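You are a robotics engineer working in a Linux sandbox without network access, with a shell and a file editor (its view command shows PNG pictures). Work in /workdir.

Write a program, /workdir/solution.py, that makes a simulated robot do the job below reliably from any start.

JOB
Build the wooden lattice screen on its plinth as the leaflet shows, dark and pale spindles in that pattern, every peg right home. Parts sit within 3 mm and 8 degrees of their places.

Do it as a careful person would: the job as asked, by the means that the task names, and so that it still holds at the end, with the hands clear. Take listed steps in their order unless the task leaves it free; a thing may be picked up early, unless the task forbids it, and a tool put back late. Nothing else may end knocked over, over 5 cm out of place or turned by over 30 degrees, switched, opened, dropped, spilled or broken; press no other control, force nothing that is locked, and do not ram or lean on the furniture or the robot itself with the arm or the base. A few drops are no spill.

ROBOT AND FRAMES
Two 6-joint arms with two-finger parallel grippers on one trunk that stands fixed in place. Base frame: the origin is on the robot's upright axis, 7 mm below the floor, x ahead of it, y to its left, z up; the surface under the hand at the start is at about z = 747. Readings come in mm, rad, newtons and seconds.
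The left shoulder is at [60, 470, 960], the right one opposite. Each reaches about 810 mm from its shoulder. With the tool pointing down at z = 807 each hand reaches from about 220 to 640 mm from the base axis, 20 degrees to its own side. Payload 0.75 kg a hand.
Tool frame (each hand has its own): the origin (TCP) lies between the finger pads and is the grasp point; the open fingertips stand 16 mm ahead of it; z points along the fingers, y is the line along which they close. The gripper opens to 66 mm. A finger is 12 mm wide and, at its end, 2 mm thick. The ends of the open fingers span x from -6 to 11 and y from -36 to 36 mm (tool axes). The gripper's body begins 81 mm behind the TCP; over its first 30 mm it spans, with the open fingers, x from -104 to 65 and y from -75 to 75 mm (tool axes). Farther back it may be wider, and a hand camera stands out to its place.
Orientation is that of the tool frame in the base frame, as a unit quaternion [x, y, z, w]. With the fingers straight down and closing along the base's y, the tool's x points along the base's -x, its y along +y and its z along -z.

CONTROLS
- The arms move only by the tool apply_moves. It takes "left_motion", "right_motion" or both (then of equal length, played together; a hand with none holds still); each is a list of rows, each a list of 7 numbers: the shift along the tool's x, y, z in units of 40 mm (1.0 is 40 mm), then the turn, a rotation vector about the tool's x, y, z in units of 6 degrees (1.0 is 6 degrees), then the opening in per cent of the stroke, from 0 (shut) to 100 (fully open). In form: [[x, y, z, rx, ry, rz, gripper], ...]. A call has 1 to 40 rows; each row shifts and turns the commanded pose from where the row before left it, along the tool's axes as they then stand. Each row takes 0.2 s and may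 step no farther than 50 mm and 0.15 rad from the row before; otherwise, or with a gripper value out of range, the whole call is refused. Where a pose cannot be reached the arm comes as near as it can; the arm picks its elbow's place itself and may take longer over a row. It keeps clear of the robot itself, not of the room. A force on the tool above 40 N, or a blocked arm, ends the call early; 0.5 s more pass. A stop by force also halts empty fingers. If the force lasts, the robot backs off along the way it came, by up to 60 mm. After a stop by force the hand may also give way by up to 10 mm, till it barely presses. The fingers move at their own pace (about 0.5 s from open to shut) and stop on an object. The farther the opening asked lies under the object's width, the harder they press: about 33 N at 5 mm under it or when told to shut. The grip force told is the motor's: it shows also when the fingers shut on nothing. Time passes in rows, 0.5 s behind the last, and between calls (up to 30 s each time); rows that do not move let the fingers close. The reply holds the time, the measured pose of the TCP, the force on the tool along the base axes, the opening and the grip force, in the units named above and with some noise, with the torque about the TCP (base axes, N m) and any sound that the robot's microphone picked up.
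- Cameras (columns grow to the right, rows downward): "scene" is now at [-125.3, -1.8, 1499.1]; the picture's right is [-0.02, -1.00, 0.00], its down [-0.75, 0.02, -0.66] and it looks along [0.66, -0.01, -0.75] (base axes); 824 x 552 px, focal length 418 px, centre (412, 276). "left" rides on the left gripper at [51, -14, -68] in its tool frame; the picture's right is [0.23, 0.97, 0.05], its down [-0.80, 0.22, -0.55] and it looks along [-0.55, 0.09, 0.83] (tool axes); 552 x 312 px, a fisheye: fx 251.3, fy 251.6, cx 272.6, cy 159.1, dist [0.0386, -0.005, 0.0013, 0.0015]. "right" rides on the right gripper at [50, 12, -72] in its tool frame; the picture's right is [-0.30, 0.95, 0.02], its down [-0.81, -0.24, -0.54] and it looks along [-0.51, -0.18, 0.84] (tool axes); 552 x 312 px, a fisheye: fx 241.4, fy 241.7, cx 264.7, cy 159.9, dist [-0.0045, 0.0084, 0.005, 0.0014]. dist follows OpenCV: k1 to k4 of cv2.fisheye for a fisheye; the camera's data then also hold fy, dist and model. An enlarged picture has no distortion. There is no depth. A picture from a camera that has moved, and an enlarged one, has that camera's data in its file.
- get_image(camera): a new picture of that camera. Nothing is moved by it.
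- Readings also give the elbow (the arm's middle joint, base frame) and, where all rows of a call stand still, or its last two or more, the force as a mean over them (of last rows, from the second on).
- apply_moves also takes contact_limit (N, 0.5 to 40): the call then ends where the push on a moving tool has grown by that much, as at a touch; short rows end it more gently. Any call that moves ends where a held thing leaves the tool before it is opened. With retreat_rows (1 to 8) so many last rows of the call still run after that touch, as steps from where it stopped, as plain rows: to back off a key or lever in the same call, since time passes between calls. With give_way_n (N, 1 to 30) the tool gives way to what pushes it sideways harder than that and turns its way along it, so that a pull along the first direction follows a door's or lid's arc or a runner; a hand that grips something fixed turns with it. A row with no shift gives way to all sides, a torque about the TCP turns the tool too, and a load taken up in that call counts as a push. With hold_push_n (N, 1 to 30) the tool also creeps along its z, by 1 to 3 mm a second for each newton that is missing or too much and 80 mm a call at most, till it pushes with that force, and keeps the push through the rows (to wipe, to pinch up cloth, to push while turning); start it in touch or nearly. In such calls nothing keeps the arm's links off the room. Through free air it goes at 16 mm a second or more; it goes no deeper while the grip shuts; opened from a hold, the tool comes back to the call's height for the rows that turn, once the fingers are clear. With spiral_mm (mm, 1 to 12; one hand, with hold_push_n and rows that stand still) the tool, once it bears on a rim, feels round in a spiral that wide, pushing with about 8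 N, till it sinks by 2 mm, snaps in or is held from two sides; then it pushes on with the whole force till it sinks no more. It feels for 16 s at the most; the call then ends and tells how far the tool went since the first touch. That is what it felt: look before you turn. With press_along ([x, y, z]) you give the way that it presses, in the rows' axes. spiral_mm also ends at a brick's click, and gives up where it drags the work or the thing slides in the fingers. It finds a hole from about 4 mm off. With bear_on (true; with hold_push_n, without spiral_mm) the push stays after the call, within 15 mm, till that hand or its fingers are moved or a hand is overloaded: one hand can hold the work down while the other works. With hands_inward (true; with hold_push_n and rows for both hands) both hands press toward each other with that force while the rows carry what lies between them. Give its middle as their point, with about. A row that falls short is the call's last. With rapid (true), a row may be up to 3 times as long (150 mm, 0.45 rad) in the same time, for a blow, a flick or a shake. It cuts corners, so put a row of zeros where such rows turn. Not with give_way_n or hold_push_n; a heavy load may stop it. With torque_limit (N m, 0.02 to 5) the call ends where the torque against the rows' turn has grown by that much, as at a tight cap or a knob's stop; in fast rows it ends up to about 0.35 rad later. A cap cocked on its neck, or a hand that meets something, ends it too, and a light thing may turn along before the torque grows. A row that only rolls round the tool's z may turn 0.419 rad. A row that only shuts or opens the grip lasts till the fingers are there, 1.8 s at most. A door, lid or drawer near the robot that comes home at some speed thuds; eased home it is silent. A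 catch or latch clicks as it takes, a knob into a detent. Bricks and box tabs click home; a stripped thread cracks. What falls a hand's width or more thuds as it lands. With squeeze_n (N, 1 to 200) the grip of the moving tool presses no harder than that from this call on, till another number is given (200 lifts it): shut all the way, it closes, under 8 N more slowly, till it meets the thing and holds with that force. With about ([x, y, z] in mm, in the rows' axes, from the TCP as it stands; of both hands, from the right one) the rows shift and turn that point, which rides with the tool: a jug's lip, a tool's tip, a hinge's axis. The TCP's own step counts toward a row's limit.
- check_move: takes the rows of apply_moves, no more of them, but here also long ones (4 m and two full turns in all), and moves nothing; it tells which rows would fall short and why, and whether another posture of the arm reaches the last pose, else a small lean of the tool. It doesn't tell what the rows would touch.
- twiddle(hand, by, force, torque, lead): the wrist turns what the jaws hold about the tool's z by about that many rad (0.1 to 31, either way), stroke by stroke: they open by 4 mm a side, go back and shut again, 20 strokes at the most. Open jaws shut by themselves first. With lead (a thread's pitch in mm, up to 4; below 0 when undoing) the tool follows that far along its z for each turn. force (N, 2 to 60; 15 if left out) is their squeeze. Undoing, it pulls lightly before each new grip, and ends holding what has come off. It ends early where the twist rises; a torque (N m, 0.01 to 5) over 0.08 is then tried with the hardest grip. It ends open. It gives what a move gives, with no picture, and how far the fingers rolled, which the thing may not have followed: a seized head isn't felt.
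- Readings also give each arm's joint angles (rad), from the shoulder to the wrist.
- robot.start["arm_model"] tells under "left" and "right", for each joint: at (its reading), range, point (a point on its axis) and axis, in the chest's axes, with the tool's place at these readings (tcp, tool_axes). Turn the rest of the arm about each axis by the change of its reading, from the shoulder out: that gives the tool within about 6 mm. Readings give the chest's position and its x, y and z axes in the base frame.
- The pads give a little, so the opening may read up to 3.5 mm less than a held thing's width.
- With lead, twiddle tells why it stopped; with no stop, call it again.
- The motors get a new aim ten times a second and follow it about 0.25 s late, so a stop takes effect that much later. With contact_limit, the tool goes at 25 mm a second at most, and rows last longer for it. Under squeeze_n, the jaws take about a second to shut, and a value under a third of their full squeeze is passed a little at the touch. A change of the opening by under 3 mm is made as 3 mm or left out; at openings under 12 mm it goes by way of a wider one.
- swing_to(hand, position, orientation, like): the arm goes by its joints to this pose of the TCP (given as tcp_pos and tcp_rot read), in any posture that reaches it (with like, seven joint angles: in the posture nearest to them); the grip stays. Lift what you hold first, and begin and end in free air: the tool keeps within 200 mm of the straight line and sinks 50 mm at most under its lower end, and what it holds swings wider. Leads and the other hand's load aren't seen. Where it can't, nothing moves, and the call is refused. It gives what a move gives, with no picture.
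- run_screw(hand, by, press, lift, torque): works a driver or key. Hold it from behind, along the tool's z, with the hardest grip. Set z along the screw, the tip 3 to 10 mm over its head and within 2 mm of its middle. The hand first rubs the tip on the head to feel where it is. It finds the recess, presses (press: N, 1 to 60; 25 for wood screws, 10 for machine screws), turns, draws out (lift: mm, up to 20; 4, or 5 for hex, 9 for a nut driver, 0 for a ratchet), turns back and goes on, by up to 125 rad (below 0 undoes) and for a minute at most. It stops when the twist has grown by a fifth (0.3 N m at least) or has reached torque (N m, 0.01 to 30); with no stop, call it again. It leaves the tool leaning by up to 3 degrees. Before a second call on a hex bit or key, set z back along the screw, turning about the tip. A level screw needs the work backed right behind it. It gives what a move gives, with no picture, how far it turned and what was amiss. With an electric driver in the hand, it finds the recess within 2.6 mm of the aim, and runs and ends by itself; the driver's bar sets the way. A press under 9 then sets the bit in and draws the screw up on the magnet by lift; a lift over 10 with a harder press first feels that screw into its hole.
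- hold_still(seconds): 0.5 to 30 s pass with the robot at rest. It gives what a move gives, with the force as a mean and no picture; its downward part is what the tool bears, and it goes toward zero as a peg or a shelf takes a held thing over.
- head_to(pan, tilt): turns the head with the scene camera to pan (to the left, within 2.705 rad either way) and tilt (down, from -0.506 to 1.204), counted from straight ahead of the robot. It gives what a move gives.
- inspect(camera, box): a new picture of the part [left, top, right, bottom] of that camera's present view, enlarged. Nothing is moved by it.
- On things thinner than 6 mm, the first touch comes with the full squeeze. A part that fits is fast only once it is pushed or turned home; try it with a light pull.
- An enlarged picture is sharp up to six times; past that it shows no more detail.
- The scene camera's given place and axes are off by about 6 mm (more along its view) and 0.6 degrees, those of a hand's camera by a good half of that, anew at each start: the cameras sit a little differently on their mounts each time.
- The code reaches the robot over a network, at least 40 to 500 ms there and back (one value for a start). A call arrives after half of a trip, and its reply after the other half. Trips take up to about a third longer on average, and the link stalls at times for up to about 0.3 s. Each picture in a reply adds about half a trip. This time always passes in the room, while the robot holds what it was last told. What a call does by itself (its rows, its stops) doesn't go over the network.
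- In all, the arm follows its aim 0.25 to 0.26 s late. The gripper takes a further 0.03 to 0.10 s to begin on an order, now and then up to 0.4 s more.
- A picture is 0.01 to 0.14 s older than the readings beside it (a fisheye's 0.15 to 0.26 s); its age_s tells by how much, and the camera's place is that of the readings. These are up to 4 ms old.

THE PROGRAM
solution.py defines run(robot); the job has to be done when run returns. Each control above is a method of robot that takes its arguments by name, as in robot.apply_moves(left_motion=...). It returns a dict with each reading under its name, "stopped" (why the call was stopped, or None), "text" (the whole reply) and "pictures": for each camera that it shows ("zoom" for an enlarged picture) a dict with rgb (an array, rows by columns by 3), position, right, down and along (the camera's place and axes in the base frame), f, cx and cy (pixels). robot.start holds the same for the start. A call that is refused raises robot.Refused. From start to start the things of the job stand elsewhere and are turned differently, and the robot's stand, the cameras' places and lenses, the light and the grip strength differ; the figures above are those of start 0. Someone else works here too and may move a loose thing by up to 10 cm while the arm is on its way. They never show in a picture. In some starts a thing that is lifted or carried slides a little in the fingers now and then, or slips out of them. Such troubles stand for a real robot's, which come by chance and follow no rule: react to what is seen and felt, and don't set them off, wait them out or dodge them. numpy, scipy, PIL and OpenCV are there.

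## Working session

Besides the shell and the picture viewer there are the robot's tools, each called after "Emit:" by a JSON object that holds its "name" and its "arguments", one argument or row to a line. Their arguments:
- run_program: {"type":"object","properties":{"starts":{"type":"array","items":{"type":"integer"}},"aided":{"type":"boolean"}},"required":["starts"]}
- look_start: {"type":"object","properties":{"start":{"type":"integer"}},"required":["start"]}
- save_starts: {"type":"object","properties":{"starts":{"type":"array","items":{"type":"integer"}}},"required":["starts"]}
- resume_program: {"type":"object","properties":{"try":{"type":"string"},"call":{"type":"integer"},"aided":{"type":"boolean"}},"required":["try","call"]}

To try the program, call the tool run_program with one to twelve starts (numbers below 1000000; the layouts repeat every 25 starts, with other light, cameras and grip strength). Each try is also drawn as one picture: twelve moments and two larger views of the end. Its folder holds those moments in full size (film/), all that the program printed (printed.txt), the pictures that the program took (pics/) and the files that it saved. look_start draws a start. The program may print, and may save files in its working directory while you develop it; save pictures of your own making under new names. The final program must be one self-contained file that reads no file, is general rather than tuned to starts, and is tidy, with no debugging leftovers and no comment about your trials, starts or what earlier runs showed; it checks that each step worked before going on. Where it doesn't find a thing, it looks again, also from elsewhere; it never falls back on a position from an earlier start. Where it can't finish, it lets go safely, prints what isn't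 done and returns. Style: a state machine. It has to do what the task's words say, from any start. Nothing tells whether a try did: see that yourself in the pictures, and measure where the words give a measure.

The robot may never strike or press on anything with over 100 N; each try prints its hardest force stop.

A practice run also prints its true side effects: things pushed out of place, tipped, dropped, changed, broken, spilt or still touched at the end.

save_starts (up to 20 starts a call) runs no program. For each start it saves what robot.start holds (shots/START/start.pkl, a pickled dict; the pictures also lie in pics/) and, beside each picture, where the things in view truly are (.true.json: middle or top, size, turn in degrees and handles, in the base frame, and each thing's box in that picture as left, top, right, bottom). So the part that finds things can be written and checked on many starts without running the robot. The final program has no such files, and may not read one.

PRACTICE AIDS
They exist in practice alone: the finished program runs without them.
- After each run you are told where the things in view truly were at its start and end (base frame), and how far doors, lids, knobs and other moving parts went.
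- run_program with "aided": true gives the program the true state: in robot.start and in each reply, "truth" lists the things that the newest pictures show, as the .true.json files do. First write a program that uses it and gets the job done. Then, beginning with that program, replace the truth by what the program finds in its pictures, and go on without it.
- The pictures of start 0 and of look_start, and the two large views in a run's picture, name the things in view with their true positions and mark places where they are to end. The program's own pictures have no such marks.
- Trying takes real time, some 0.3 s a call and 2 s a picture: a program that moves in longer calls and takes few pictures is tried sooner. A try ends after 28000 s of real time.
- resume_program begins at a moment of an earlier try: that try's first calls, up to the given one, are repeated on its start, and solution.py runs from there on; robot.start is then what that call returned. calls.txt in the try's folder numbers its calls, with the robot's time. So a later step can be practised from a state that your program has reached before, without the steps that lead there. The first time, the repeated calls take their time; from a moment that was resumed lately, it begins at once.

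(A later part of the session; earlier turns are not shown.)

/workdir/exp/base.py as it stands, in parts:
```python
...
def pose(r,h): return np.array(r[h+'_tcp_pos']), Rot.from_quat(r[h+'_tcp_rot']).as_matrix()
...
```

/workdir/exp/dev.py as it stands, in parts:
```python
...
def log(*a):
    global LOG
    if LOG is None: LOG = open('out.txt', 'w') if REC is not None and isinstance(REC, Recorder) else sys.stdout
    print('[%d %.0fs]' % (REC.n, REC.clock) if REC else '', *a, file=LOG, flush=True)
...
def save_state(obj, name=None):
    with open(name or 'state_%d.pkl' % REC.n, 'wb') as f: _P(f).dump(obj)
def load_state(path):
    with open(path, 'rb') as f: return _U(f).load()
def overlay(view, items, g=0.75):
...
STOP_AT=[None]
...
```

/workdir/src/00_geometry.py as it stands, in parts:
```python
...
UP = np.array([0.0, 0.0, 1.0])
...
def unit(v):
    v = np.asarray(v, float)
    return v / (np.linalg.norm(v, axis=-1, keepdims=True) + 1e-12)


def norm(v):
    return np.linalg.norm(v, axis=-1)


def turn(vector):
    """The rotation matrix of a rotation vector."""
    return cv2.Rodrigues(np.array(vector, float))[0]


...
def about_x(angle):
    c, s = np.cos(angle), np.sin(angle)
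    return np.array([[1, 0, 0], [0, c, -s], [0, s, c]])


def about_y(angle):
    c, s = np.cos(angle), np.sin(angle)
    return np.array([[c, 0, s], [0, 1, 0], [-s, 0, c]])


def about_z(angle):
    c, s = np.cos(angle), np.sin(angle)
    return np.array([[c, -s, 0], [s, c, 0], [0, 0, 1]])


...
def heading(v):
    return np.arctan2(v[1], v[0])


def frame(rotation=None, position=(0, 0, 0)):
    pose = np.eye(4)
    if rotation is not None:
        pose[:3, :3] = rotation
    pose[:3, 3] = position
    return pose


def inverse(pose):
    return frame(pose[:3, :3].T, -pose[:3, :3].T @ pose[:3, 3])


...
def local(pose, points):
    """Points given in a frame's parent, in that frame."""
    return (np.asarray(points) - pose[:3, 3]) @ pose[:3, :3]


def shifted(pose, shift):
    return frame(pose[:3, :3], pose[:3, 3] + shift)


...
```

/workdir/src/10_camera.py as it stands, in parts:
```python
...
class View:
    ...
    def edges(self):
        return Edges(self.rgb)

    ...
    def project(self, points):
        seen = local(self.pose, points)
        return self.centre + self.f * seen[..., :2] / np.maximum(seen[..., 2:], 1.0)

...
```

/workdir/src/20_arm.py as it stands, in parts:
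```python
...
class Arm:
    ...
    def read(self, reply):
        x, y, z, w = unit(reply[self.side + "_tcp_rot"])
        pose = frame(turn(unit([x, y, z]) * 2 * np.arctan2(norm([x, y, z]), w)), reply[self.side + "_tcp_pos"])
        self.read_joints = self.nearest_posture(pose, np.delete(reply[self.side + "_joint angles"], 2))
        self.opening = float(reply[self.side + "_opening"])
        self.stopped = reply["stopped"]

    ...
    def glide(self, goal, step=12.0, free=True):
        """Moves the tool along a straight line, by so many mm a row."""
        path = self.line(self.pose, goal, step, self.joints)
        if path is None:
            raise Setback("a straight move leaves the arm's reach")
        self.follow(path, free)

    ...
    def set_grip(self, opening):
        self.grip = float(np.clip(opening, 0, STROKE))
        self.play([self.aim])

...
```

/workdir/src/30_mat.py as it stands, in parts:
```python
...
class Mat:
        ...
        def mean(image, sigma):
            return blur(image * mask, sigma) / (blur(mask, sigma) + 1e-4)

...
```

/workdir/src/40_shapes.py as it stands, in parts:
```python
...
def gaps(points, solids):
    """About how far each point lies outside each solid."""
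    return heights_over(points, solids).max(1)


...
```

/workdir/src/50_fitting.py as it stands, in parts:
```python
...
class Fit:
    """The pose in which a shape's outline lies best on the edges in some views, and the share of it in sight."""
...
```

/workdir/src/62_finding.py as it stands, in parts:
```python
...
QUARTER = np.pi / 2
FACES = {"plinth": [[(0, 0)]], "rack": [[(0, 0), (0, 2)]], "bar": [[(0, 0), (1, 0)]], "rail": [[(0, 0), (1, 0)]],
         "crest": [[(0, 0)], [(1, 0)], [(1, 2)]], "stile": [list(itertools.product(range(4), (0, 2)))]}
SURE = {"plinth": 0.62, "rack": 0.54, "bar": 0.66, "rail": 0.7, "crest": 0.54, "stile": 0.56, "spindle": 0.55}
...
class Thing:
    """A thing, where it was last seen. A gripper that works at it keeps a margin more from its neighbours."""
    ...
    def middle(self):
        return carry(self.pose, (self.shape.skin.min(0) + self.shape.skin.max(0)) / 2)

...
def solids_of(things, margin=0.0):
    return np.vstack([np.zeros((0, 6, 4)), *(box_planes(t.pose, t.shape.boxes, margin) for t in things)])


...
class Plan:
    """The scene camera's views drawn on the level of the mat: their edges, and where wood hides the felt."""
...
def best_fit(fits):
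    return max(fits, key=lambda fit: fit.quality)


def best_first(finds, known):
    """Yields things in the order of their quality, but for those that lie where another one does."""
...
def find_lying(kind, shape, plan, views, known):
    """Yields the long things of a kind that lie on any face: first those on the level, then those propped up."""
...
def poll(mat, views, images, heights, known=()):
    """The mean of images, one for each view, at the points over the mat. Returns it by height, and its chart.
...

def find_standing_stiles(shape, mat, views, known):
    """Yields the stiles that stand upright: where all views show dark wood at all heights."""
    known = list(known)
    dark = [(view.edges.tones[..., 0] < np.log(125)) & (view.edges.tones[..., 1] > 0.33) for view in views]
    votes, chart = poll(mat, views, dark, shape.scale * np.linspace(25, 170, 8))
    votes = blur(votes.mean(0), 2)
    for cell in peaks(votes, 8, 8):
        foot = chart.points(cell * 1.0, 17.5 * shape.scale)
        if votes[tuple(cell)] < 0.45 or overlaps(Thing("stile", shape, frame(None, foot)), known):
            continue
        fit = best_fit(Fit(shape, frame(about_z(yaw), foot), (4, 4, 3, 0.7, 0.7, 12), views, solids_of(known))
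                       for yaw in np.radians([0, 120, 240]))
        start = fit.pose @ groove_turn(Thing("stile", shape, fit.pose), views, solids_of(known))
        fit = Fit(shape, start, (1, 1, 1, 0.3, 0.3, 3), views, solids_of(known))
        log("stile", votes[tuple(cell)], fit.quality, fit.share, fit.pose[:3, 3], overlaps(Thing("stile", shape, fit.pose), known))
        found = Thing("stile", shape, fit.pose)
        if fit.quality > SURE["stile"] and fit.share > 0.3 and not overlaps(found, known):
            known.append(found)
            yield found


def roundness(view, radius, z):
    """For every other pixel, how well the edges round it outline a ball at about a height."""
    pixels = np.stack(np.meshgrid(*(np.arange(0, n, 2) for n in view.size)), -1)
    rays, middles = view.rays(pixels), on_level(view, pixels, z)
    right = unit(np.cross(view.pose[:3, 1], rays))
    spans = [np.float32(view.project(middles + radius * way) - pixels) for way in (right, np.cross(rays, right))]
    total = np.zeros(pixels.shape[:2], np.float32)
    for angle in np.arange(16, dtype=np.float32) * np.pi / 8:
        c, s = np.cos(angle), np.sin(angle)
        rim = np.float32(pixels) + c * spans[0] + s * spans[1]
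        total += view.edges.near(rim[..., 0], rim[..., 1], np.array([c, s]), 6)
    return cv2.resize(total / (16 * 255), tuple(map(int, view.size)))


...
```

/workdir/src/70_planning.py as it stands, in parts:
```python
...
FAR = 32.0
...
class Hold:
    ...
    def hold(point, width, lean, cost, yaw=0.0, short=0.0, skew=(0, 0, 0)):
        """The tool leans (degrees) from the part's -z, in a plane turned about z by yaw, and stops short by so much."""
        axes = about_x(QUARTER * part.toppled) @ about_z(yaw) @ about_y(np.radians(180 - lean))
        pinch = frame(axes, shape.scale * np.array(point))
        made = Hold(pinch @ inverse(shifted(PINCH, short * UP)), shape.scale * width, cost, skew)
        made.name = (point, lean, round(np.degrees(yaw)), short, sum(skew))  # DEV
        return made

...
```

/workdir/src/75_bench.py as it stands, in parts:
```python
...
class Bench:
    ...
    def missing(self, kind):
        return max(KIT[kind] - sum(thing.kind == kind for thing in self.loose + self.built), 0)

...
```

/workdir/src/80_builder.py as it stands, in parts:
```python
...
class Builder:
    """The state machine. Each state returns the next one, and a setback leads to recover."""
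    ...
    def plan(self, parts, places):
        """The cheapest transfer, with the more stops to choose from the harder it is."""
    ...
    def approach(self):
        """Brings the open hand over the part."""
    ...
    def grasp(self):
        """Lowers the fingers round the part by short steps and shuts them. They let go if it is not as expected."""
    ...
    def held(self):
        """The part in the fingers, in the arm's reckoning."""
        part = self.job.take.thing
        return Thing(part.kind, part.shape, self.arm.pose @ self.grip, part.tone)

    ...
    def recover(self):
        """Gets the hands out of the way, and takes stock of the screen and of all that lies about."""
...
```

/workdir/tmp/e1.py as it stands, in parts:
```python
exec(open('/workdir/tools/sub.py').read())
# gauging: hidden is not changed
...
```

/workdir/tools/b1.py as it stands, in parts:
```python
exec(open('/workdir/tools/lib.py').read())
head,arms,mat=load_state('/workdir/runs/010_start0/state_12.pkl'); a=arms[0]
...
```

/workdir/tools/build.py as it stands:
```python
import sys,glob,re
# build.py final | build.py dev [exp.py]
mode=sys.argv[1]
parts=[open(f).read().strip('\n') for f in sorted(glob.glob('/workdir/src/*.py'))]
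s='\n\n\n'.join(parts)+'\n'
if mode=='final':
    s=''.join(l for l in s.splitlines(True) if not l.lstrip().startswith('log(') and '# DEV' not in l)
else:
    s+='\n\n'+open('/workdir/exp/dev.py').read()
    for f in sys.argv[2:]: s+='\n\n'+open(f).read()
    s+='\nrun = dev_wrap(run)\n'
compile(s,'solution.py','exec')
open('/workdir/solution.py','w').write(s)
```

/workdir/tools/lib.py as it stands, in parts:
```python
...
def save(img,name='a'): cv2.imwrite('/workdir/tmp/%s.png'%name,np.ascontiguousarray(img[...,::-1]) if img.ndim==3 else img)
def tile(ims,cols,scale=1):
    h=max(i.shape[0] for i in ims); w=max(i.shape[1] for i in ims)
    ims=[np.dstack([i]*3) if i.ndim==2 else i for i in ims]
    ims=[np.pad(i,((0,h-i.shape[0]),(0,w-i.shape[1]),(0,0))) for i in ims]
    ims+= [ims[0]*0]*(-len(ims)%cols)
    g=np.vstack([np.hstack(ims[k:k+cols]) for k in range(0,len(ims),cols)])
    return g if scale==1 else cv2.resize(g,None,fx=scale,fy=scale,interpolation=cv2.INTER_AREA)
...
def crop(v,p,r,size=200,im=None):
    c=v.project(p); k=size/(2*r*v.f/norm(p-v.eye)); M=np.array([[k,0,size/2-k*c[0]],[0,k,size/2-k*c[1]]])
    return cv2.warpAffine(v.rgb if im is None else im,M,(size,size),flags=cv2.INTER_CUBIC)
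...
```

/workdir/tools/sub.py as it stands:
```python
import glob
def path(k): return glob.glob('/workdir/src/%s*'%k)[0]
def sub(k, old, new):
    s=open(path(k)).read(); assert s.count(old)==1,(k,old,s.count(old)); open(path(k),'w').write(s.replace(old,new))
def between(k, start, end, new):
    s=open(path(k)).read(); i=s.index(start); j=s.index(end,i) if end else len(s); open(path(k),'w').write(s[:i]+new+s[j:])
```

```bash
cd /workdir && head -30 src/00_geometry.py | grep import; python3 - <<'E'
exec(open('/workdir/tools/sub.py').read())
sub('62','''def find_standing_stiles(shape, mat, views, known):
    """Yields the stiles that stand upright: where all views show dark wood at all heights."""
    known = list(known)
    dark = [(view.edges.tones[..., 0] < np.log(125)) & (view.edges.tones[..., 1] > 0.33) for view in views]
    votes, chart = poll(mat, views, dark, shape.scale * np.linspace(25, 170, 8))
''','''def dark_wood(view):
    return (view.edges.tones[..., 0] < np.log(125)) & (view.edges.tones[..., 1] > 0.33)


def find_standing_stiles(shape, mat, views, known):
    """Yields the stiles that stand upright: where all views show dark wood at all heights."""
    known = list(known)
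    votes, chart = poll(mat, views, map(dark_wood, views), shape.scale * np.linspace(25, 170, 8))
''')
sub('62','''def roundness(view, radius, z):''','''def find_slanting_stiles(shape, mat, views, known):
    """Yields the stiles that lie on anything at any slant: along the streaks where most views show dark wood."""
    heights, solids, finds = np.arange(4, 80, 6.0), solids_of(known), []
    votes, chart = poll(mat, views, map(dark_wood, views), heights, known)
    layers, *cells = np.nonzero(votes > np.maximum(votes.max(0) - 0.1, 0.55))
    points = chart.points(np.transpose(cells) * 1.0) + heights[layers, None] * UP
    streaks = cv2.connectedComponents(np.uint8(votes.max(0) > 0.55))[1][tuple(cells)]
    clear = gaps(points, solids).min(0, initial=FAR) > 6
    for streak in sorted((points[clear & (streaks == k)] for k in set(streaks)), key=len)[-3:]:
        if len(streak) > 150:
            axis = np.linalg.eigh(np.cov(streak.T))[1][:, 2]
            about = frame(about_z(heading(axis)) @ about_y(-np.arcsin(axis[2])), streak.mean(0))
            starts = [about @ frame(about_z(QUARTER * yaw) @ about_x(QUARTER * roll) @ about_y(QUARTER))
                      @ frame(position=-80 * shape.scale * UP) for roll, yaw in FACES["stile"][0]]
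            fit = best_fit(Fit(shape, start, (12, 3, 4, 12, 3, 3), views, solids, about) for start in starts)
            log("slanting", len(streak), streak.mean(0), axis, fit.quality, fit.share, Thing("stile", shape, fit.pose).middle)
            if fit.quality > SURE["stile"] and fit.share > 0.4:
                finds.append((fit.quality, Thing("stile", shape, fit.pose)))
    yield from best_first(finds, known)


def roundness(view, radius, z):''')
E
cat > exp/u4.py <<'E'
# practice only: drop each stile outward and save the views for the finder
def drop(b,part,k):
    B=b.bench; place=[p for p in B.places if p.kind=='stile'][k]
    job=b.plan([part],[place])
    if job is None: return
    b.job=job; b.arm=arm=job.take.arm; b.tries=0
    if b.approach().__name__!='grasp': return
    b.grasp(); b.shunned.pop()
    rng=np.random.default_rng(K*2+k)
    arm.glide(shifted(arm.pose,30*UP),10)
    out=B.mat.pose[:3,:3]@about_z(rng.uniform(-.7,.7))@[0.3,np.sign(local(B.mat.pose,arm.pose[:3,3])[1]),0]
    foot=frame(position=b.held.pose[:3,3])
    try: arm.glide(shifted(foot@frame(turn(.2*unit(np.cross(UP,out))))@inverse(foot)@arm.pose,-14*unit(out)),8)
    except Setback: pass
    arm.set_grip(66); B.robot.hold_still(seconds=1.5); arm.glide(shifted(arm.pose,job.take.way_out),10); arm.set_grip(0)
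    fl=B.find_loose
    def spy(mosaic,views):
        del B.find_loose
        truth=[t for t in B.robot.get_image(camera='scene').get('truth',[]) if 'stile' in t['name']]
        save_state((b,mosaic,views,truth),'/workdir/ds/S%d_%d.pkl'%(K,k)); fl(mosaic,views)
    B.find_loose=spy; b.recover()
    if B.missing('stile'): B.loose.append(Thing('stile',part.shape,frame(position=(1500,0,700))))
def run(robot):
    global K
    K=int(os.getcwd().split('start')[-1])
    b=Builder(robot); STOP_AT[0]=lambda b,n:n=='choose'
    try: b.run()
    except SystemExit: pass
    STOP_AT[0]=None
    for k,part in enumerate(sorted([t for t in b.bench.loose if t.kind=='stile'],key=lambda t:-t.middle[1])):
        try: drop(b,part,k)
        except Setback as e: log('SETBACK',e)
E
python3 tools/build.py dev exp/u4.py
```

```text
import functools
import itertools
import cv2
import numpy as np
```

Emit:
{"name": "run_program", "arguments": {
  "starts": [10,20,2,6,15,16,21],
  "aided": true
}}

```text
start 10: the program ran to its end; ended at 339 s after 201 calls; force stops 0; side effects: ls stile0 on the floor; picture: runs/042_start10/film.png
truly, at the start (base frame, mm): screen plinth middle [532.0, 62.0, 755.0], turned -83.0 degrees; grooved stile middle [346.0, 345.0, 845.0], turned 49.0 degrees; grooved stile middle [523.0, -305.0, 845.0], turned 84.0 degrees; dark spindle middle [426.0, -254.0, 771.0], turned -97.0 degrees; pale spindle middle [264.0, 351.0, 771.0], turned -68.0 degrees; pale spindle middle [475.0, 327.0, 776.0], turned 39.0 degrees; turned bar middle [326.0, 54.0, 753.0], turned -90.0 degrees; pale spindle middle [496.0, -338.0, 771.0], turned -32.0 degrees; dark spindle middle [499.0, 404.0, 770.0], turned -179.0 degrees; dark spindle middle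 [613.0, -221.0, 776.0], turned 61.0 degrees; pale spindle middle [421.0, 400.0, 779.0], turned 92.0 degrees; turned bar middle [407.0, 50.0, 753.0], turned 98.0 degrees; dark spindle middle [538.0, -264.0, 776.0], turned -170.0 degrees; pale spindle middle [449.0, 459.0, 753.0], turned -174.0 degrees; pale spindle middle [662.0, -320.0, 771.0], turned -160.0 degrees; dark spindle middle [538.0, 447.0, 754.0], turned 149.0 degrees
truly, at the end (base frame, mm): screen plinth middle [532.0, 62.0, 755.0], turned -83.0 degrees; grooved stile middle [98.0, 722.0, 5.0], turned 22.0 degrees; grooved stile middle [564.0, -388.0, 753.0], turned -76.0 degrees; dark spindle middle [426.0, -254.0, 771.0], turned -97.0 degrees; pale spindle middle [264.0, 351.0, 771.0], turned -68.0 degrees; pale spindle middle [475.0, 327.0, 776.0], turned 39.0 degrees; dark spindle middle [557.0, -327.0, 771.0], turned 53.0 degrees; turned bar middle [326.0, 54.0, 753.0], turned -90.0 degrees; pale spindle middle [434.0, -346.0, 754.0], turned -177.0 degrees; dark spindle middle [499.0, 404.0, 770.0], turned -179.0 degrees; dark spindle middle [613.0, -221.0, 776.0], turned 61.0 degrees; pale spindle middle [421.0, 400.0, 779.0], turned 92.0 degrees; turned bar middle [407.0, 50.0, 753.0], turned 98.0 degrees; dark spindle middle [538.0, -264.0, 776.0], turned -170.0 degrees; pale spindle middle [449.0, 459.0, 753.0], turned -174.0 degrees; pale spindle middle [662.0, -320.0, 771.0], turned -160.0 degrees

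start 20: the program ran to its end; ended at 213 s after 144 calls; force stops 0; side effects: none; picture: runs/042_start20/film.png
truly, at the start (base frame, mm): screen plinth middle [487.0, -200.0, 765.0], turned -95.0 degrees; grooved stile middle [637.0, 124.0, 855.0], turned 33.0 degrees; grooved stile middle [487.0, -455.0, 855.0], turned 104.0 degrees; dark spindle middle [290.0, -443.0, 781.0], turned 91.0 degrees; pale spindle middle [399.0, 203.0, 781.0], turned 131.0 degrees; pale spindle middle [519.0, 213.0, 781.0], turned -130.0 degrees; dark spindle middle [338.0, -593.0, 781.0], turned -17.0 degrees; turned bar middle [293.0, -133.0, 763.0], turned 76.0 degrees; pale spindle middle [256.0, -493.0, 781.0], turned 125.0 degrees; dark spindle middle [478.0, 137.0, 779.0], turned 6.0 degrees; dark spindle middle [358.0, -491.0, 789.0], turned -159.0 degrees; pale spindle middle [597.0, 28.0, 763.0], turned 174.0 degrees; turned bar middle [354.0, -171.0, 763.0], turned 69.0 degrees; dark spindle middle [413.0, -475.0, 789.0], turned 132.0 degrees; pale spindle middle [508.0, 39.0, 770.0], turned -179.0 degrees; pale spindle middle [431.0, -569.0, 781.0], turned -71.0 degrees
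truly, at the end (base frame, mm): screen plinth middle [487.0, -200.0, 765.0], turned -95.0 degrees; grooved stile middle [637.0, 124.0, 855.0], turned 33.0 degrees; grooved stile middle [552.0, -539.0, 765.0], turned 135.0 degrees; dark spindle middle [290.0, -443.0, 781.0], turned 91.0 degrees; pale spindle middle [399.0, 203.0, 781.0], turned 131.0 degrees; pale spindle middle [519.0, 213.0, 781.0], turned -130.0 degrees; dark spindle middle [338.0, -593.0, 781.0], turned -17.0 degrees; turned bar middle [293.0, -133.0, 763.0], turned 76.0 degrees; pale spindle middle [256.0, -493.0, 781.0], turned 125.0 degrees; dark spindle middle [478.0, 137.0, 779.0], turned 6.0 degrees; dark spindle middle [358.0, -491.0, 789.0], turned -159.0 degrees; pale spindle middle [597.0, 28.0, 763.0], turned 174.0 degrees; turned bar middle [354.0, -171.0, 763.0], turned 69.0 degrees; dark spindle middle [413.0, -475.0, 789.0], turned 132.0 degrees; pale spindle middle [508.0, 39.0, 770.0], turned -179.0 degrees; pale spindle middle [431.0, -569.0, 781.0], turned -71.0 degrees

start 2: the program ran to its end; ended at 285 s after 201 calls; force stops 0; side effects: ls spindle1 on the floor; ls stile0 was dropped, not set down; picture: runs/042_start2/film.png
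truly, at the start (base frame, mm): screen plinth middle [476.0, -135.0, 760.0], turned -92.0 degrees; grooved stile middle [404.0, 206.0, 854.0], turned 71.0 degrees; grooved stile middle [340.0, -452.0, 854.0], turned 117.0 degrees; dark spindle middle [308.0, -343.0, 758.0], turned -47.0 degrees; pale spindle middle [383.0, 273.0, 777.0], turned -143.0 degrees; pale spindle middle [569.0, 179.0, 782.0], turned -15.0 degrees; dark spindle middle [368.0, -506.0, 777.0], turned -167.0 degrees; turned bar middle [300.0, -224.0, 758.0], turned -98.0 degrees; pale spindle middle [253.0, -431.0, 777.0], turned 138.0 degrees; dark spindle middle [291.0, 140.0, 777.0], turned -116.0 degrees; dark spindle middle [423.0, -349.0, 777.0], turned -45.0 degrees; pale spindle middle [497.0, 231.0, 785.0], turned -75.0 degrees; turned bar middle [348.0, -120.0, 758.0], turned -78.0 degrees; dark spindle middle [409.0, -433.0, 782.0], turned -91.0 degrees; pale spindle middle [446.0, 132.0, 777.0], turned 160.0 degrees; pale spindle middle [437.0, -541.0, 777.0], turned 156.0 degrees
truly, at the end (base frame, mm): screen plinth middle [476.0, -135.0, 760.0], turned -92.0 degrees; grooved stile middle [368.0, 316.0, 760.0], turned -96.0 degrees; grooved stile middle [409.0, -584.0, 755.0], turned -95.0 degrees; dark spindle middle [308.0, -343.0, 758.0], turned -47.0 degrees; pale spindle middle [297.0, 1804.0, 9.0], turned 101.0 degrees; pale spindle middle [569.0, 179.0, 782.0], turned -15.0 degrees; dark spindle middle [371.0, -592.0, 749.0], turned -106.0 degrees; turned bar middle [300.0, -224.0, 758.0], turned -98.0 degrees; pale spindle middle [253.0, -431.0, 777.0], turned 138.0 degrees; dark spindle middle [291.0, 140.0, 777.0], turned -116.0 degrees; dark spindle middle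 [423.0, -349.0, 777.0], turned -45.0 degrees; pale spindle middle [497.0, 231.0, 785.0], turned -75.0 degrees; turned bar middle [348.0, -120.0, 758.0], turned -78.0 degrees; dark spindle middle [409.0, -433.0, 782.0], turned -91.0 degrees; pale spindle middle [446.0, 132.0, 777.0], turned 160.0 degrees; pale spindle middle [437.0, -541.0, 777.0], turned 156.0 degrees

start 6: the program ran to its end; ended at 254 s after 201 calls; force stops 0; side effects: ls stile0 on the floor; ls stile0 was dropped, not set down; picture: runs/042_start6/film.png
truly, at the start (base frame, mm): screen plinth middle [512.0, 55.0, 765.0], turned -89.0 degrees; grooved stile middle [360.0, 297.0, 855.0], turned 108.0 degrees; grooved stile middle [480.0, -313.0, 855.0], turned -74.0 degrees; dark spindle middle [379.0, -291.0, 781.0], turned -127.0 degrees; pale spindle middle [318.0, 405.0, 763.0], turned -86.0 degrees; pale spindle middle [487.0, 340.0, 789.0], turned 108.0 degrees; dark spindle middle [594.0, -225.0, 789.0], turned 106.0 degrees; turned bar middle [318.0, -75.0, 763.0], turned -67.0 degrees; pale spindle middle [400.0, -344.0, 781.0], turned 22.0 degrees; dark spindle middle [311.0, 297.0, 781.0], turned 137.0 degrees; dark spindle middle [524.0, -217.0, 781.0], turned -65.0 degrees; pale spindle middle [384.0, 415.0, 763.0], turned 18.0 degrees; turned bar middle [372.0, 62.0, 763.0], turned 106.0 degrees; dark spindle middle [584.0, -184.0, 766.0], turned 17.0 degrees; pale spindle middle [471.0, 389.0, 789.0], turned -64.0 degrees; pale spindle middle [587.0, -371.0, 781.0], turned 2.0 degrees
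truly, at the end (base frame, mm): screen plinth middle [512.0, 55.0, 765.0], turned -89.0 degrees; grooved stile middle [413.0, 689.0, 15.0], turned 161.0 degrees; grooved stile middle [569.0, -413.0, 763.0], turned -176.0 degrees; dark spindle middle [379.0, -291.0, 781.0], turned -127.0 degrees; pale spindle middle [318.0, 405.0, 763.0], turned -86.0 degrees; pale spindle middle [487.0, 340.0, 789.0], turned 108.0 degrees; dark spindle middle [594.0, -225.0, 789.0], turned 106.0 degrees; turned bar middle [318.0, -75.0, 763.0], turned -67.0 degrees; pale spindle middle [400.0, -344.0, 781.0], turned 22.0 degrees; dark spindle middle [311.0, 297.0, 781.0], turned 137.0 degrees; dark spindle middle [524.0, -217.0, 781.0], turned -65.0 degrees; pale spindle middle [416.0, 413.0, 763.0], turned -34.0 degrees; turned bar middle [372.0, 62.0, 763.0], turned 106.0 degrees; dark spindle middle [584.0, -184.0, 766.0], turned 17.0 degrees; pale spindle middle [471.0, 389.0, 789.0], turned -64.0 degrees; pale spindle middle [617.0, -356.0, 764.0], turned -64.0 degrees

start 15: the program ran to its end; ended at 238 s after 192 calls; force stops 0; side effects: none; picture: runs/042_start15/film.png
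truly, at the start (base frame, mm): screen plinth middle [458.0, -45.0, 766.0], turned -105.0 degrees; grooved stile middle [565.0, 282.0, 856.0], turned -98.0 degrees; grooved stile middle [354.0, -359.0, 856.0], turned -109.0 degrees; dark spindle middle [322.0, -323.0, 782.0], turned 122.0 degrees; pale spindle middle [342.0, 361.0, 764.0], turned -153.0 degrees; pale spindle middle [403.0, 393.0, 772.0], turned 128.0 degrees; dark spindle middle [418.0, -428.0, 782.0], turned -36.0 degrees; turned bar middle [303.0, -48.0, 764.0], turned 79.0 degrees; pale spindle middle [550.0, -370.0, 790.0], turned 71.0 degrees; dark spindle middle [357.0, 289.0, 787.0], turned -25.0 degrees; dark spindle middle [493.0, -429.0, 787.0], turned -175.0 degrees; pale spindle middle [495.0, 199.0, 771.0], turned 140.0 degrees; turned bar middle [360.0, -63.0, 764.0], turned 73.0 degrees; dark spindle middle [505.0, -302.0, 782.0], turned 19.0 degrees; pale spindle middle [426.0, 251.0, 790.0], turned -98.0 degrees; pale spindle middle [387.0, -292.0, 787.0], turned -5.0 degrees
truly, at the end (base frame, mm): screen plinth middle [458.0, -45.0, 766.0], turned -105.0 degrees; grooved stile middle [569.0, 373.0, 767.0], turned 145.0 degrees; grooved stile middle [366.0, -459.0, 766.0], turned 32.0 degrees; dark spindle middle [322.0, -323.0, 782.0], turned 122.0 degrees; pale spindle middle [342.0, 361.0, 764.0], turned -153.0 degrees; pale spindle middle [403.0, 393.0, 772.0], turned 128.0 degrees; dark spindle middle [418.0, -428.0, 782.0], turned -36.0 degrees; turned bar middle [303.0, -48.0, 764.0], turned 79.0 degrees; pale spindle middle [550.0, -370.0, 790.0], turned 71.0 degrees; dark spindle middle [357.0, 289.0, 787.0], turned -25.0 degrees; dark spindle middle [493.0, -429.0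, 787.0], turned -175.0 degrees; pale spindle middle [496.0, 199.0, 771.0], turned 140.0 degrees; turned bar middle [360.0, -63.0, 764.0], turned 73.0 degrees; dark spindle middle [505.0, -302.0, 782.0], turned 19.0 degrees; pale spindle middle [426.0, 251.0, 790.0], turned -98.0 degrees; pale spindle middle [387.0, -292.0, 787.0], turned -5.0 degrees

start 16: the program ran to its end; ended at 312 s after 202 calls; force stops 0; side effects: ls spindle2 on the floor; picture: runs/042_start16/film.png
truly, at the start (base frame, mm): screen plinth middle [540.0, 21.0, 769.0], turned -79.0 degrees; grooved stile middle [371.0, 289.0, 862.0], turned 13.0 degrees; grooved stile middle [585.0, -253.0, 862.0], turned 147.0 degrees; dark spindle middle [387.0, -268.0, 793.0], turned -86.0 degrees; pale spindle middle [261.0, 329.0, 785.0], turned -140.0 degrees; pale spindle middle [387.0, 418.0, 785.0], turned 27.0 degrees; dark spindle middle [448.0, -292.0, 790.0], turned 114.0 degrees; turned bar middle [299.0, 4.0, 767.0], turned 104.0 degrees; pale spindle middle [296.0, -303.0, 785.0], turned 52.0 degrees; dark spindle middle [558.0, 426.0, 767.0], turned -175.0 degrees; dark spindle middle [445.0, -228.0, 785.0], turned 122.0 degrees; pale spindle middle [444.0, 350.0, 793.0], turned 10.0 degrees; turned bar middle [363.0, 57.0, 767.0], turned 90.0 degrees; dark spindle middle [506.0, -259.0, 793.0], turned -86.0 degrees; pale spindle middle [493.0, 413.0, 767.0], turned 6.0 degrees; pale spindle middle [476.0, -352.0, 785.0], turned -81.0 degrees
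truly, at the end (base frame, mm): screen plinth middle [540.0, 21.0, 769.0], turned -79.0 degrees; grooved stile middle [394.0, 438.0, 771.0], turned -161.0 degrees; grooved stile middle [567.0, -360.0, 778.0], turned 94.0 degrees; dark spindle middle [387.0, -268.0, 793.0], turned -86.0 degrees; pale spindle middle [261.0, 329.0, 785.0], turned -140.0 degrees; pale spindle middle [420.0, 467.0, 17.0], turned 148.0 degrees; dark spindle middle [448.0, -292.0, 790.0], turned 114.0 degrees; turned bar middle [299.0, 4.0, 767.0], turned 104.0 degrees; pale spindle middle [296.0, -303.0, 785.0], turned 52.0 degrees; dark spindle middle [558.0, 426.0, 767.0], turned -175.0 degrees; dark spindle middle [445.0, -228.0, 785.0], turned 122.0 degrees; pale spindle middle [504.0, 412.0, 767.0], turned -38.0 degrees; turned bar middle [363.0, 57.0, 767.0], turned 90.0 degrees; dark spindle middle [506.0, -259.0, 793.0], turned -86.0 degrees; pale spindle middle [430.0, 405.0, 767.0], turned 8.0 degrees; pale spindle middle [476.0, -352.0, 785.0], turned -81.0 degrees

start 21: the program ran to its end; ended at 263 s after 200 calls; force stops 0; side effects: ls stile0 was dropped, not set down; picture: runs/042_start21/film.png
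truly, at the start (base frame, mm): screen plinth middle [485.0, -10.0, 762.0], turned -102.0 degrees; grooved stile middle [393.0, 242.0, 854.0], turned -29.0 degrees; grooved stile middle [411.0, -375.0, 854.0], turned -78.0 degrees; dark spindle middle [595.0, -309.0, 783.0], turned -13.0 degrees; pale spindle middle [402.0, 406.0, 778.0], turned -95.0 degrees; pale spindle middle [525.0, 278.0, 786.0], turned 166.0 degrees; dark spindle middle [531.0, -320.0, 783.0], turned -177.0 degrees; turned bar middle [314.0, -11.0, 760.0], turned -89.0 degrees; pale spindle middle [427.0, -424.0, 778.0], turned -89.0 degrees; dark spindle middle [341.0, 285.0, 778.0], turned -117.0 degrees; dark spindle middle [556.0, -401.0, 760.0], turned 12.0 degrees; pale spindle middle [559.0, 245.0, 778.0], turned 133.0 degrees; turned bar middle [275.0, -268.0, 760.0], turned -91.0 degrees; dark spindle middle [487.0, -359.0, 786.0], turned -53.0 degrees; pale spindle middle [511.0, 329.0, 786.0], turned 161.0 degrees; pale spindle middle [483.0, -416.0, 778.0], turned -11.0 degrees
truly, at the end (base frame, mm): screen plinth middle [485.0, -10.0, 762.0], turned -102.0 degrees; grooved stile middle [353.0, 384.0, 766.0], turned 91.0 degrees; grooved stile middle [458.0, -468.0, 760.0], turned -142.0 degrees; dark spindle middle [595.0, -309.0, 783.0], turned -13.0 degrees; pale spindle middle [402.0, 406.0, 778.0], turned -95.0 degrees; pale spindle middle [525.0, 278.0, 786.0], turned 166.0 degrees; dark spindle middle [531.0, -320.0, 783.0], turned -177.0 degrees; turned bar middle [314.0, -11.0, 760.0], turned -89.0 degrees; pale spindle middle [428.0, -473.0, 751.0], turned 44.0 degrees; dark spindle middle [299.0, 279.0, 760.0], turned -82.0 degrees; dark spindle middle [556.0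, -401.0, 760.0], turned 12.0 degrees; pale spindle middle [559.0, 245.0, 778.0], turned 133.0 degrees; turned bar middle [275.0, -268.0, 760.0], turned -91.0 degrees; dark spindle middle [487.0, -359.0, 786.0], turned -53.0 degrees; pale spindle middle [511.0, 329.0, 786.0], turned 161.0 degrees; pale spindle middle [483.0, -416.0, 778.0], turned -11.0 degrees
```

```bash
cd /workdir && ls -la ds/S*; cat > tools/w1.py <<'E'
exec(open('/workdir/tools/lib.py').read())
import sys
ims=[]
quiet=log
for f in sorted(glob.glob('/workdir/ds/S*.pkl')):
    if sys.argv[1:] and os.path.basename(f)[1:-4] not in sys.argv[1:]: continue
    b,mosaic,views,truth=load_state(f); B=b.bench
    B.loose=[t for t in B.loose if t.pose[0,3]<1400]
    known=B.loose+B.built; shape=B.shapes['stile']
    T=[np.array(t['centre']) for t in truth]
    T=[c for c in T if all(norm(c-k.middle)>20 for k in known if k.kind=='stile')]
    print('==',f,[(c,local(B.mat.pose,c)) for c in T])
    t0=time.time(); new=list(find_slanting_stiles(shape,B.mat,mosaic+views,known)); t1=time.time()
    old=list(itertools.islice(find_lying('stile',shape,Plan(B.mat,mosaic),mosaic+views,known),1))
    for name,l in(('old',old),('new',new)):
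        for t in l: print('  ',name,'%.2f'%t.quality,t.middle,[round(float(norm(c-t.middle)),1) for c in T],t.pose[:3,0])
    part=(new+old+[None])[0]
    if part:
        B.loose.append(part); place=min([p for p in B.places if p.kind=='stile'],key=lambda p:norm(p.middle-part.middle))
        B.loose=[t for t in B.loose if t.kind not in('spindle','bar')]
        for p in B.places[:14]: p.filled=True
        job=b.plan([part],[place]); print('   plan',job and (job.cost,job.take.hold.name,job.give.thing.middle),'%.1fs'%(t1-t0))
    p=T[0] if T else None
    if p is not None:
        v=min(mosaic,key=lambda v:norm(v.project(p)-v.size/2))
        im=crop(v,p,140,380,overlay(v,[(t.shape,t.pose,(255,0,0)) for t in old]+[(t.shape,t.pose) for t in new])).copy(); cv2.putText(im,f[12:],(3,14),0,.5,(255,255,0)); ims.append(im)
save(tile(ims,4))
E
python3 tools/w1.py
```

```text
-rw-r--r-- 1 agent agent 22559155 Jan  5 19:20 ds/S10_0.pkl
-rw-r--r-- 1 agent agent 22559155 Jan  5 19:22 ds/S10_1.pkl
-rw-r--r-- 1 agent agent 22558387 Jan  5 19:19 ds/S15_0.pkl
-rw-r--r-- 1 agent agent 22558417 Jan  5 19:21 ds/S15_1.pkl
-rw-r--r-- 1 agent agent 22570668 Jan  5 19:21 ds/S16_0.pkl
-rw-r--r-- 1 agent agent 22570698 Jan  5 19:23 ds/S16_1.pkl
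-rw-r--r-- 1 agent agent 29132047 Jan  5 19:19 ds/S20_1.pkl
-rw-r--r-- 1 agent agent 22567580 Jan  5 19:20 ds/S21_0.pkl
-rw-r--r-- 1 agent agent 22567610 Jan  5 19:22 ds/S21_1.pkl
-rw-r--r-- 1 agent agent 22575468 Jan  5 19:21 ds/S2_0.pkl
-rw-r--r-- 1 agent agent 22575498 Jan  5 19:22 ds/S2_1.pkl
-rw-r--r-- 1 agent agent 22559155 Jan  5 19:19 ds/S6_0.pkl
-rw-r--r-- 1 agent agent 22559155 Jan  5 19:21 ds/S6_1.pkl
== /workdir/ds/S10_0.pkl [(array([ 98., 722.,   5.]), array([-294.83,  747.38, -738.82]))]
 slanting 3640 [672.43 119.89 784.04] [-0.92 -0.17  0.35] 0.4357338998123155 1.0 [647.13 112.87 792.7 ]
 slanting 4795 [242.55 326.49 778.7 ] [-0.66  0.75  0.05] 0.3087205012719006 1.0 [247.09 325.28 779.41]
 slanting 35682 [564.79 -32.96 791.34] [ 0.29 -0.96 -0.02] 0.37858169498729044 1.0 [558.23 -15.67 791.91]
== /workdir/ds/S10_1.pkl [(array([ 98., 722.,   5.]), array([-294.83,  747.38, -738.82])), (array([ 564., -388.,  753.]), array([-122.54, -444.08,    9.18]))]
 slanting 4883 [680.67 128.98 786.31] [-0.9  -0.2   0.39] 0.5141688624806576 1.0 [674.19 131.87 787.9 ]
 slanting 14054 [272.77 235.58 780.2 ] [-0.33  0.94 -0.02] 0.4074847081231892 0.8933333333333333 [265.24 263.43 781.35]
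 slanting 28794 [565.21 -16.91 792.69] [-0.91  0.42  0.06] 0.3558526480856956 1.0 [554.92  -7.56 790.14]
== /workdir/ds/S15_0.pkl [(array([569., 373., 767.]), array([ 35.8 , 431.4 ,  12.77]))]
 slanting 1688 [265.68 406.05 813.66] [ 0.17 -0.97  0.17] 0.2873202552231438 1.0 [271.44 376.26 816.94]
 slanting 4818 [636.44 -36.68 793.83] [-0.93 -0.05  0.36] 0.4337896271566584 1.0 [644.95 -39.01 793.25]
 slanting 62857 [ 418.84 -154.04  801.22] [-0.14  0.99  0.02] 0.3695729136924591 1.0 [ 412.51 -119.54  802.56]
   old 0.75 [573.77 369.47 766.07] [6.0] [-0.01 -0.21 -0.98]
   plan None 1.5s
== /workdir/ds/S15_1.pkl [(array([ 366., -459.,  766.]), array([-131.34, -408.54,   11.77]))]
 slanting 6989 [ 439.46 -479.9   779.93] [-0.98  0.2   0.  ] 0.3226291318591853 1.0 [ 450.67 -476.68  771.7 ]
 slanting 11862 [449.37 281.59 802.58] [-0.62 -0.78  0.06] 0.3658213248052184 0.9714285714285714 [477.29 314.56 802.41]
 slanting 24149 [481.66 -94.6  801.83] [-0.81  0.58  0.06] 0.3483069779148161 1.0 [460.81 -82.71 797.24]
   old 0.80 [ 364.37 -460.63  765.55] [2.3] [ 0.  0. -1.]
   plan (np.float64(5.339598883181612), ((0, 0, 105), -80, 180, 0.0, 0), array([ 427.57, -165.9 ,  860.12])) 1.7s
== /workdir/ds/S16_0.pkl [(array([394., 438., 771.]), array([-109.15,  418.02,   13.49]))]
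 slanting 8767 [292.16  97.39 790.33] [-0.1  -0.99  0.01] 0.33675849276473235 1.0 [294.05 108.12 784.25]
 slanting 15548 [ 509.14 -418.64  797.63] [-1.    0.01  0.04] 0.3122296272192797 1.0 [ 556.36 -422.41  801.95]
 slanting 37732 [535.07 -54.91 804.19] [-0.47 -0.88  0.03] 0.3590339675065152 1.0 [540.58 -42.53 811.29]
   old 0.65 [393.88 432.9  766.87] [6.6] [ 0.87  0.49 -0.05]
   plan (np.float64(11.008440624220775), ((0, 0, 105), -80, 270, 0.0, 0), array([359.2 ,   2.11, 769.32])) 1.6s
== /workdir/ds/S16_1.pkl [(array([ 567., -360.,  778.]), array([  15.74, -388.91,   20.49]))]
 slanting 8365 [390.28 371.59 806.11] [-0.83  0.56 -0.02] 0.3195312839416807 0.7338709677419355 [375.87 379.01 804.59]
 slanting 13695 [ 522.18 -346.25  795.41] [-0.76  0.64  0.1 ] 0.28532596262098475 0.865546218487395 [ 521.35 -343.12  794.56]
 slanting 25894 [556.88  10.78 803.23] [-0.75  0.65  0.08] 0.36010538095601247 1.0 [566.58   5.71 807.77]
   old 0.57 [ 571.58 -365.76  769.47] [11.3] [-0.01  0.02 -1.  ]
   plan (np.float64(3.9446290958961847), ((0, 0, 142), -80, 180, 0.0, 0), array([ 559.95, -104.77,  867.41])) 1.6s
== /workdir/ds/S20_1.pkl [(array([ 552., -539.,  765.]), array([  99.84, -322.22,   10.06]))]
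 slanting 4461 [547.   253.71 792.56] [-0.89 -0.04  0.46] 0.49180208674846493 1.0 [547.46 246.44 786.6 ]
 slanting 6120 [ 613.49 -356.1   792.46] [ 0.23  0.95 -0.21] 0.42150532847734046 1.0 [ 619.67 -325.03  786.12]
 slanting 80407 [ 344.51 -281.07  796.35] [-0.12 -0.99 -0.01] 0.34338622609362746 1.0 [ 343.64 -275.71  797.1 ]
   old 0.77 [ 546.8  -540.06  766.5 ] [5.5] [ 0.02  0.   -1.  ]
   plan (np.float64(2.7305277629104365), ((0, 0, 142), -80, 180, 0.0, 0), array([ 474.04, -324.9 ,  861.56])) 1.9s
== /workdir/ds/S21_0.pkl [(array([353., 384., 766.]), array([-180.53,  405.49,   17.63]))]
 slanting 8659 [ 666.49 -131.73  785.8 ] [-0.51  0.78  0.35] 0.45196789536154325 1.0 [ 671.41 -145.34  785.78]
 slanting 9379 [ 409.32 -281.69  796.08] [-0.96  0.28 -0.02] 0.35405199316789016 0.6470588235294118 [ 442.33 -290.1   803.74]
 slanting 16361 [454.55   4.78 798.69] [-0.16 -0.99  0.03] 0.38452043399154945 1.0 [448.42  -4.74 787.04]
   old 0.66 [363.14 375.65 761.63] [13.8] [0. 0. 1.]
   plan (np.float64(5.0954656610113425), ((0, 0, 105), -50, 0, 0.0, 0), array([400.35, 242.66, 850.82])) 1.8s
== /workdir/ds/S21_1.pkl [(array([ 458., -468.,  760.]), array([ -97.18, -448.9 ,   11.63]))]
 slanting 8195 [ 667.4  -135.02  784.85] [ 0.35 -0.91 -0.22] 0.3986656138952866 1.0 [ 681.37 -163.14  775.42]
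 slanting 8212 [320.48 168.12 790.66] [-0.17 -0.98 -0.02] 0.3949421422498195 1.0 [329.36 189.8  789.62]
 slanting 13551 [455.12  -1.18 800.44] [-0.23 -0.97  0.04] 0.4671373087054882 1.0 [459.84   8.91 797.53]
== /workdir/ds/S2_0.pkl [(array([368., 316., 760.]), array([-193.52,  423.51,   10.25]))]
 slanting 3923 [351.09 302.07 785.1 ] [ 0.02 -1.   -0.  ] 0.5771814060003388 0.9917355371900827 [357.52 314.96 772.39]
 slanting 4854 [ 585.2  -578.46  789.42] [-0.97  0.14  0.19] 0.41470727426732157 1.0 [ 577.66 -577.09  790.64]
 slanting 50178 [ 484.11 -217.19  794.97] [-0.64 -0.77 -0.  ] 0.3828060055812571 1.0 [ 475.98 -226.81  799.86]
   old 0.75 [363.89 314.78 761.79] [4.6] [ 0.02 -0.   -1.  ]
   new 0.58 [357.52 314.96 772.39] [16.3] [ 0.02  0.11 -0.99]
   plan (np.float64(2.154293437162611), ((0, 0, 105), -65, 180, 0.0, 0), array([480.12,  -3.94, 861.04])) 1.7s
== /workdir/ds/S2_1.pkl [(array([ 409., -584.,  755.]), array([ -89.34, -471.38,    5.25]))]
 slanting 8382 [ 455.87 -570.6   778.12] [-0.99  0.14  0.01] 0.327820502249929 1.0 [ 422.37 -566.08  778.76]
 slanting 8509 [392.97  73.82 795.73] [-0.99 -0.11 -0.05] 0.696455390243393 0.8881578947368421 [405.32  80.9  795.42]
 slanting 53580 [ 500.6  -151.5   796.44] [-0.95  0.31  0.06] 0.36186883686551075 0.9739130434782609 [ 486.15 -146.95  796.47]
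   new 0.70 [405.32  80.9  795.42] [666.1] [0.05 0.98 0.17]
   plan None 2.0s
== /workdir/ds/S6_0.pkl [(array([413., 689.,  15.]), array([   7.69,  645.84, -738.09]))]
 slanting 11211 [692.57 -43.34 792.  ] [ 0.65 -0.69 -0.32] 0.5400908426846198 1.0 [693.94 -45.81 800.36]
 slanting 11472 [ 469.7  -203.01  802.52] [-0.97 -0.24 -0.01] 0.4360405845418281 0.9910714285714286 [ 461.03 -210.8   798.01]
 slanting 15399 [460.14  51.94 806.  ] [ 0.04  1.   -0.02] 0.43152245289486174 1.0 [456.44  60.63 791.02]
== /workdir/ds/S6_1.pkl [(array([413., 689.,  15.]), array([   7.69,  645.84, -738.09])), (array([ 569., -413.,  763.]), array([ -87.23, -463.09,    9.91]))]
 slanting 10915 [694.93 -45.15 790.53] [ 0.57 -0.79 -0.23] 0.496206959298315 1.0 [702.19 -53.7  793.24]
 slanting 14231 [ 612.63 -377.61  785.7 ] [-0.98 -0.19  0.05] 0.3360606560663915 0.9739130434782609 [ 621.53 -380.31  784.  ]
 slanting 17220 [458.57  59.06 805.55] [ 0.06 -1.   -0.  ] 0.5242320827139847 1.0 [454.89  60.2  790.74]
```

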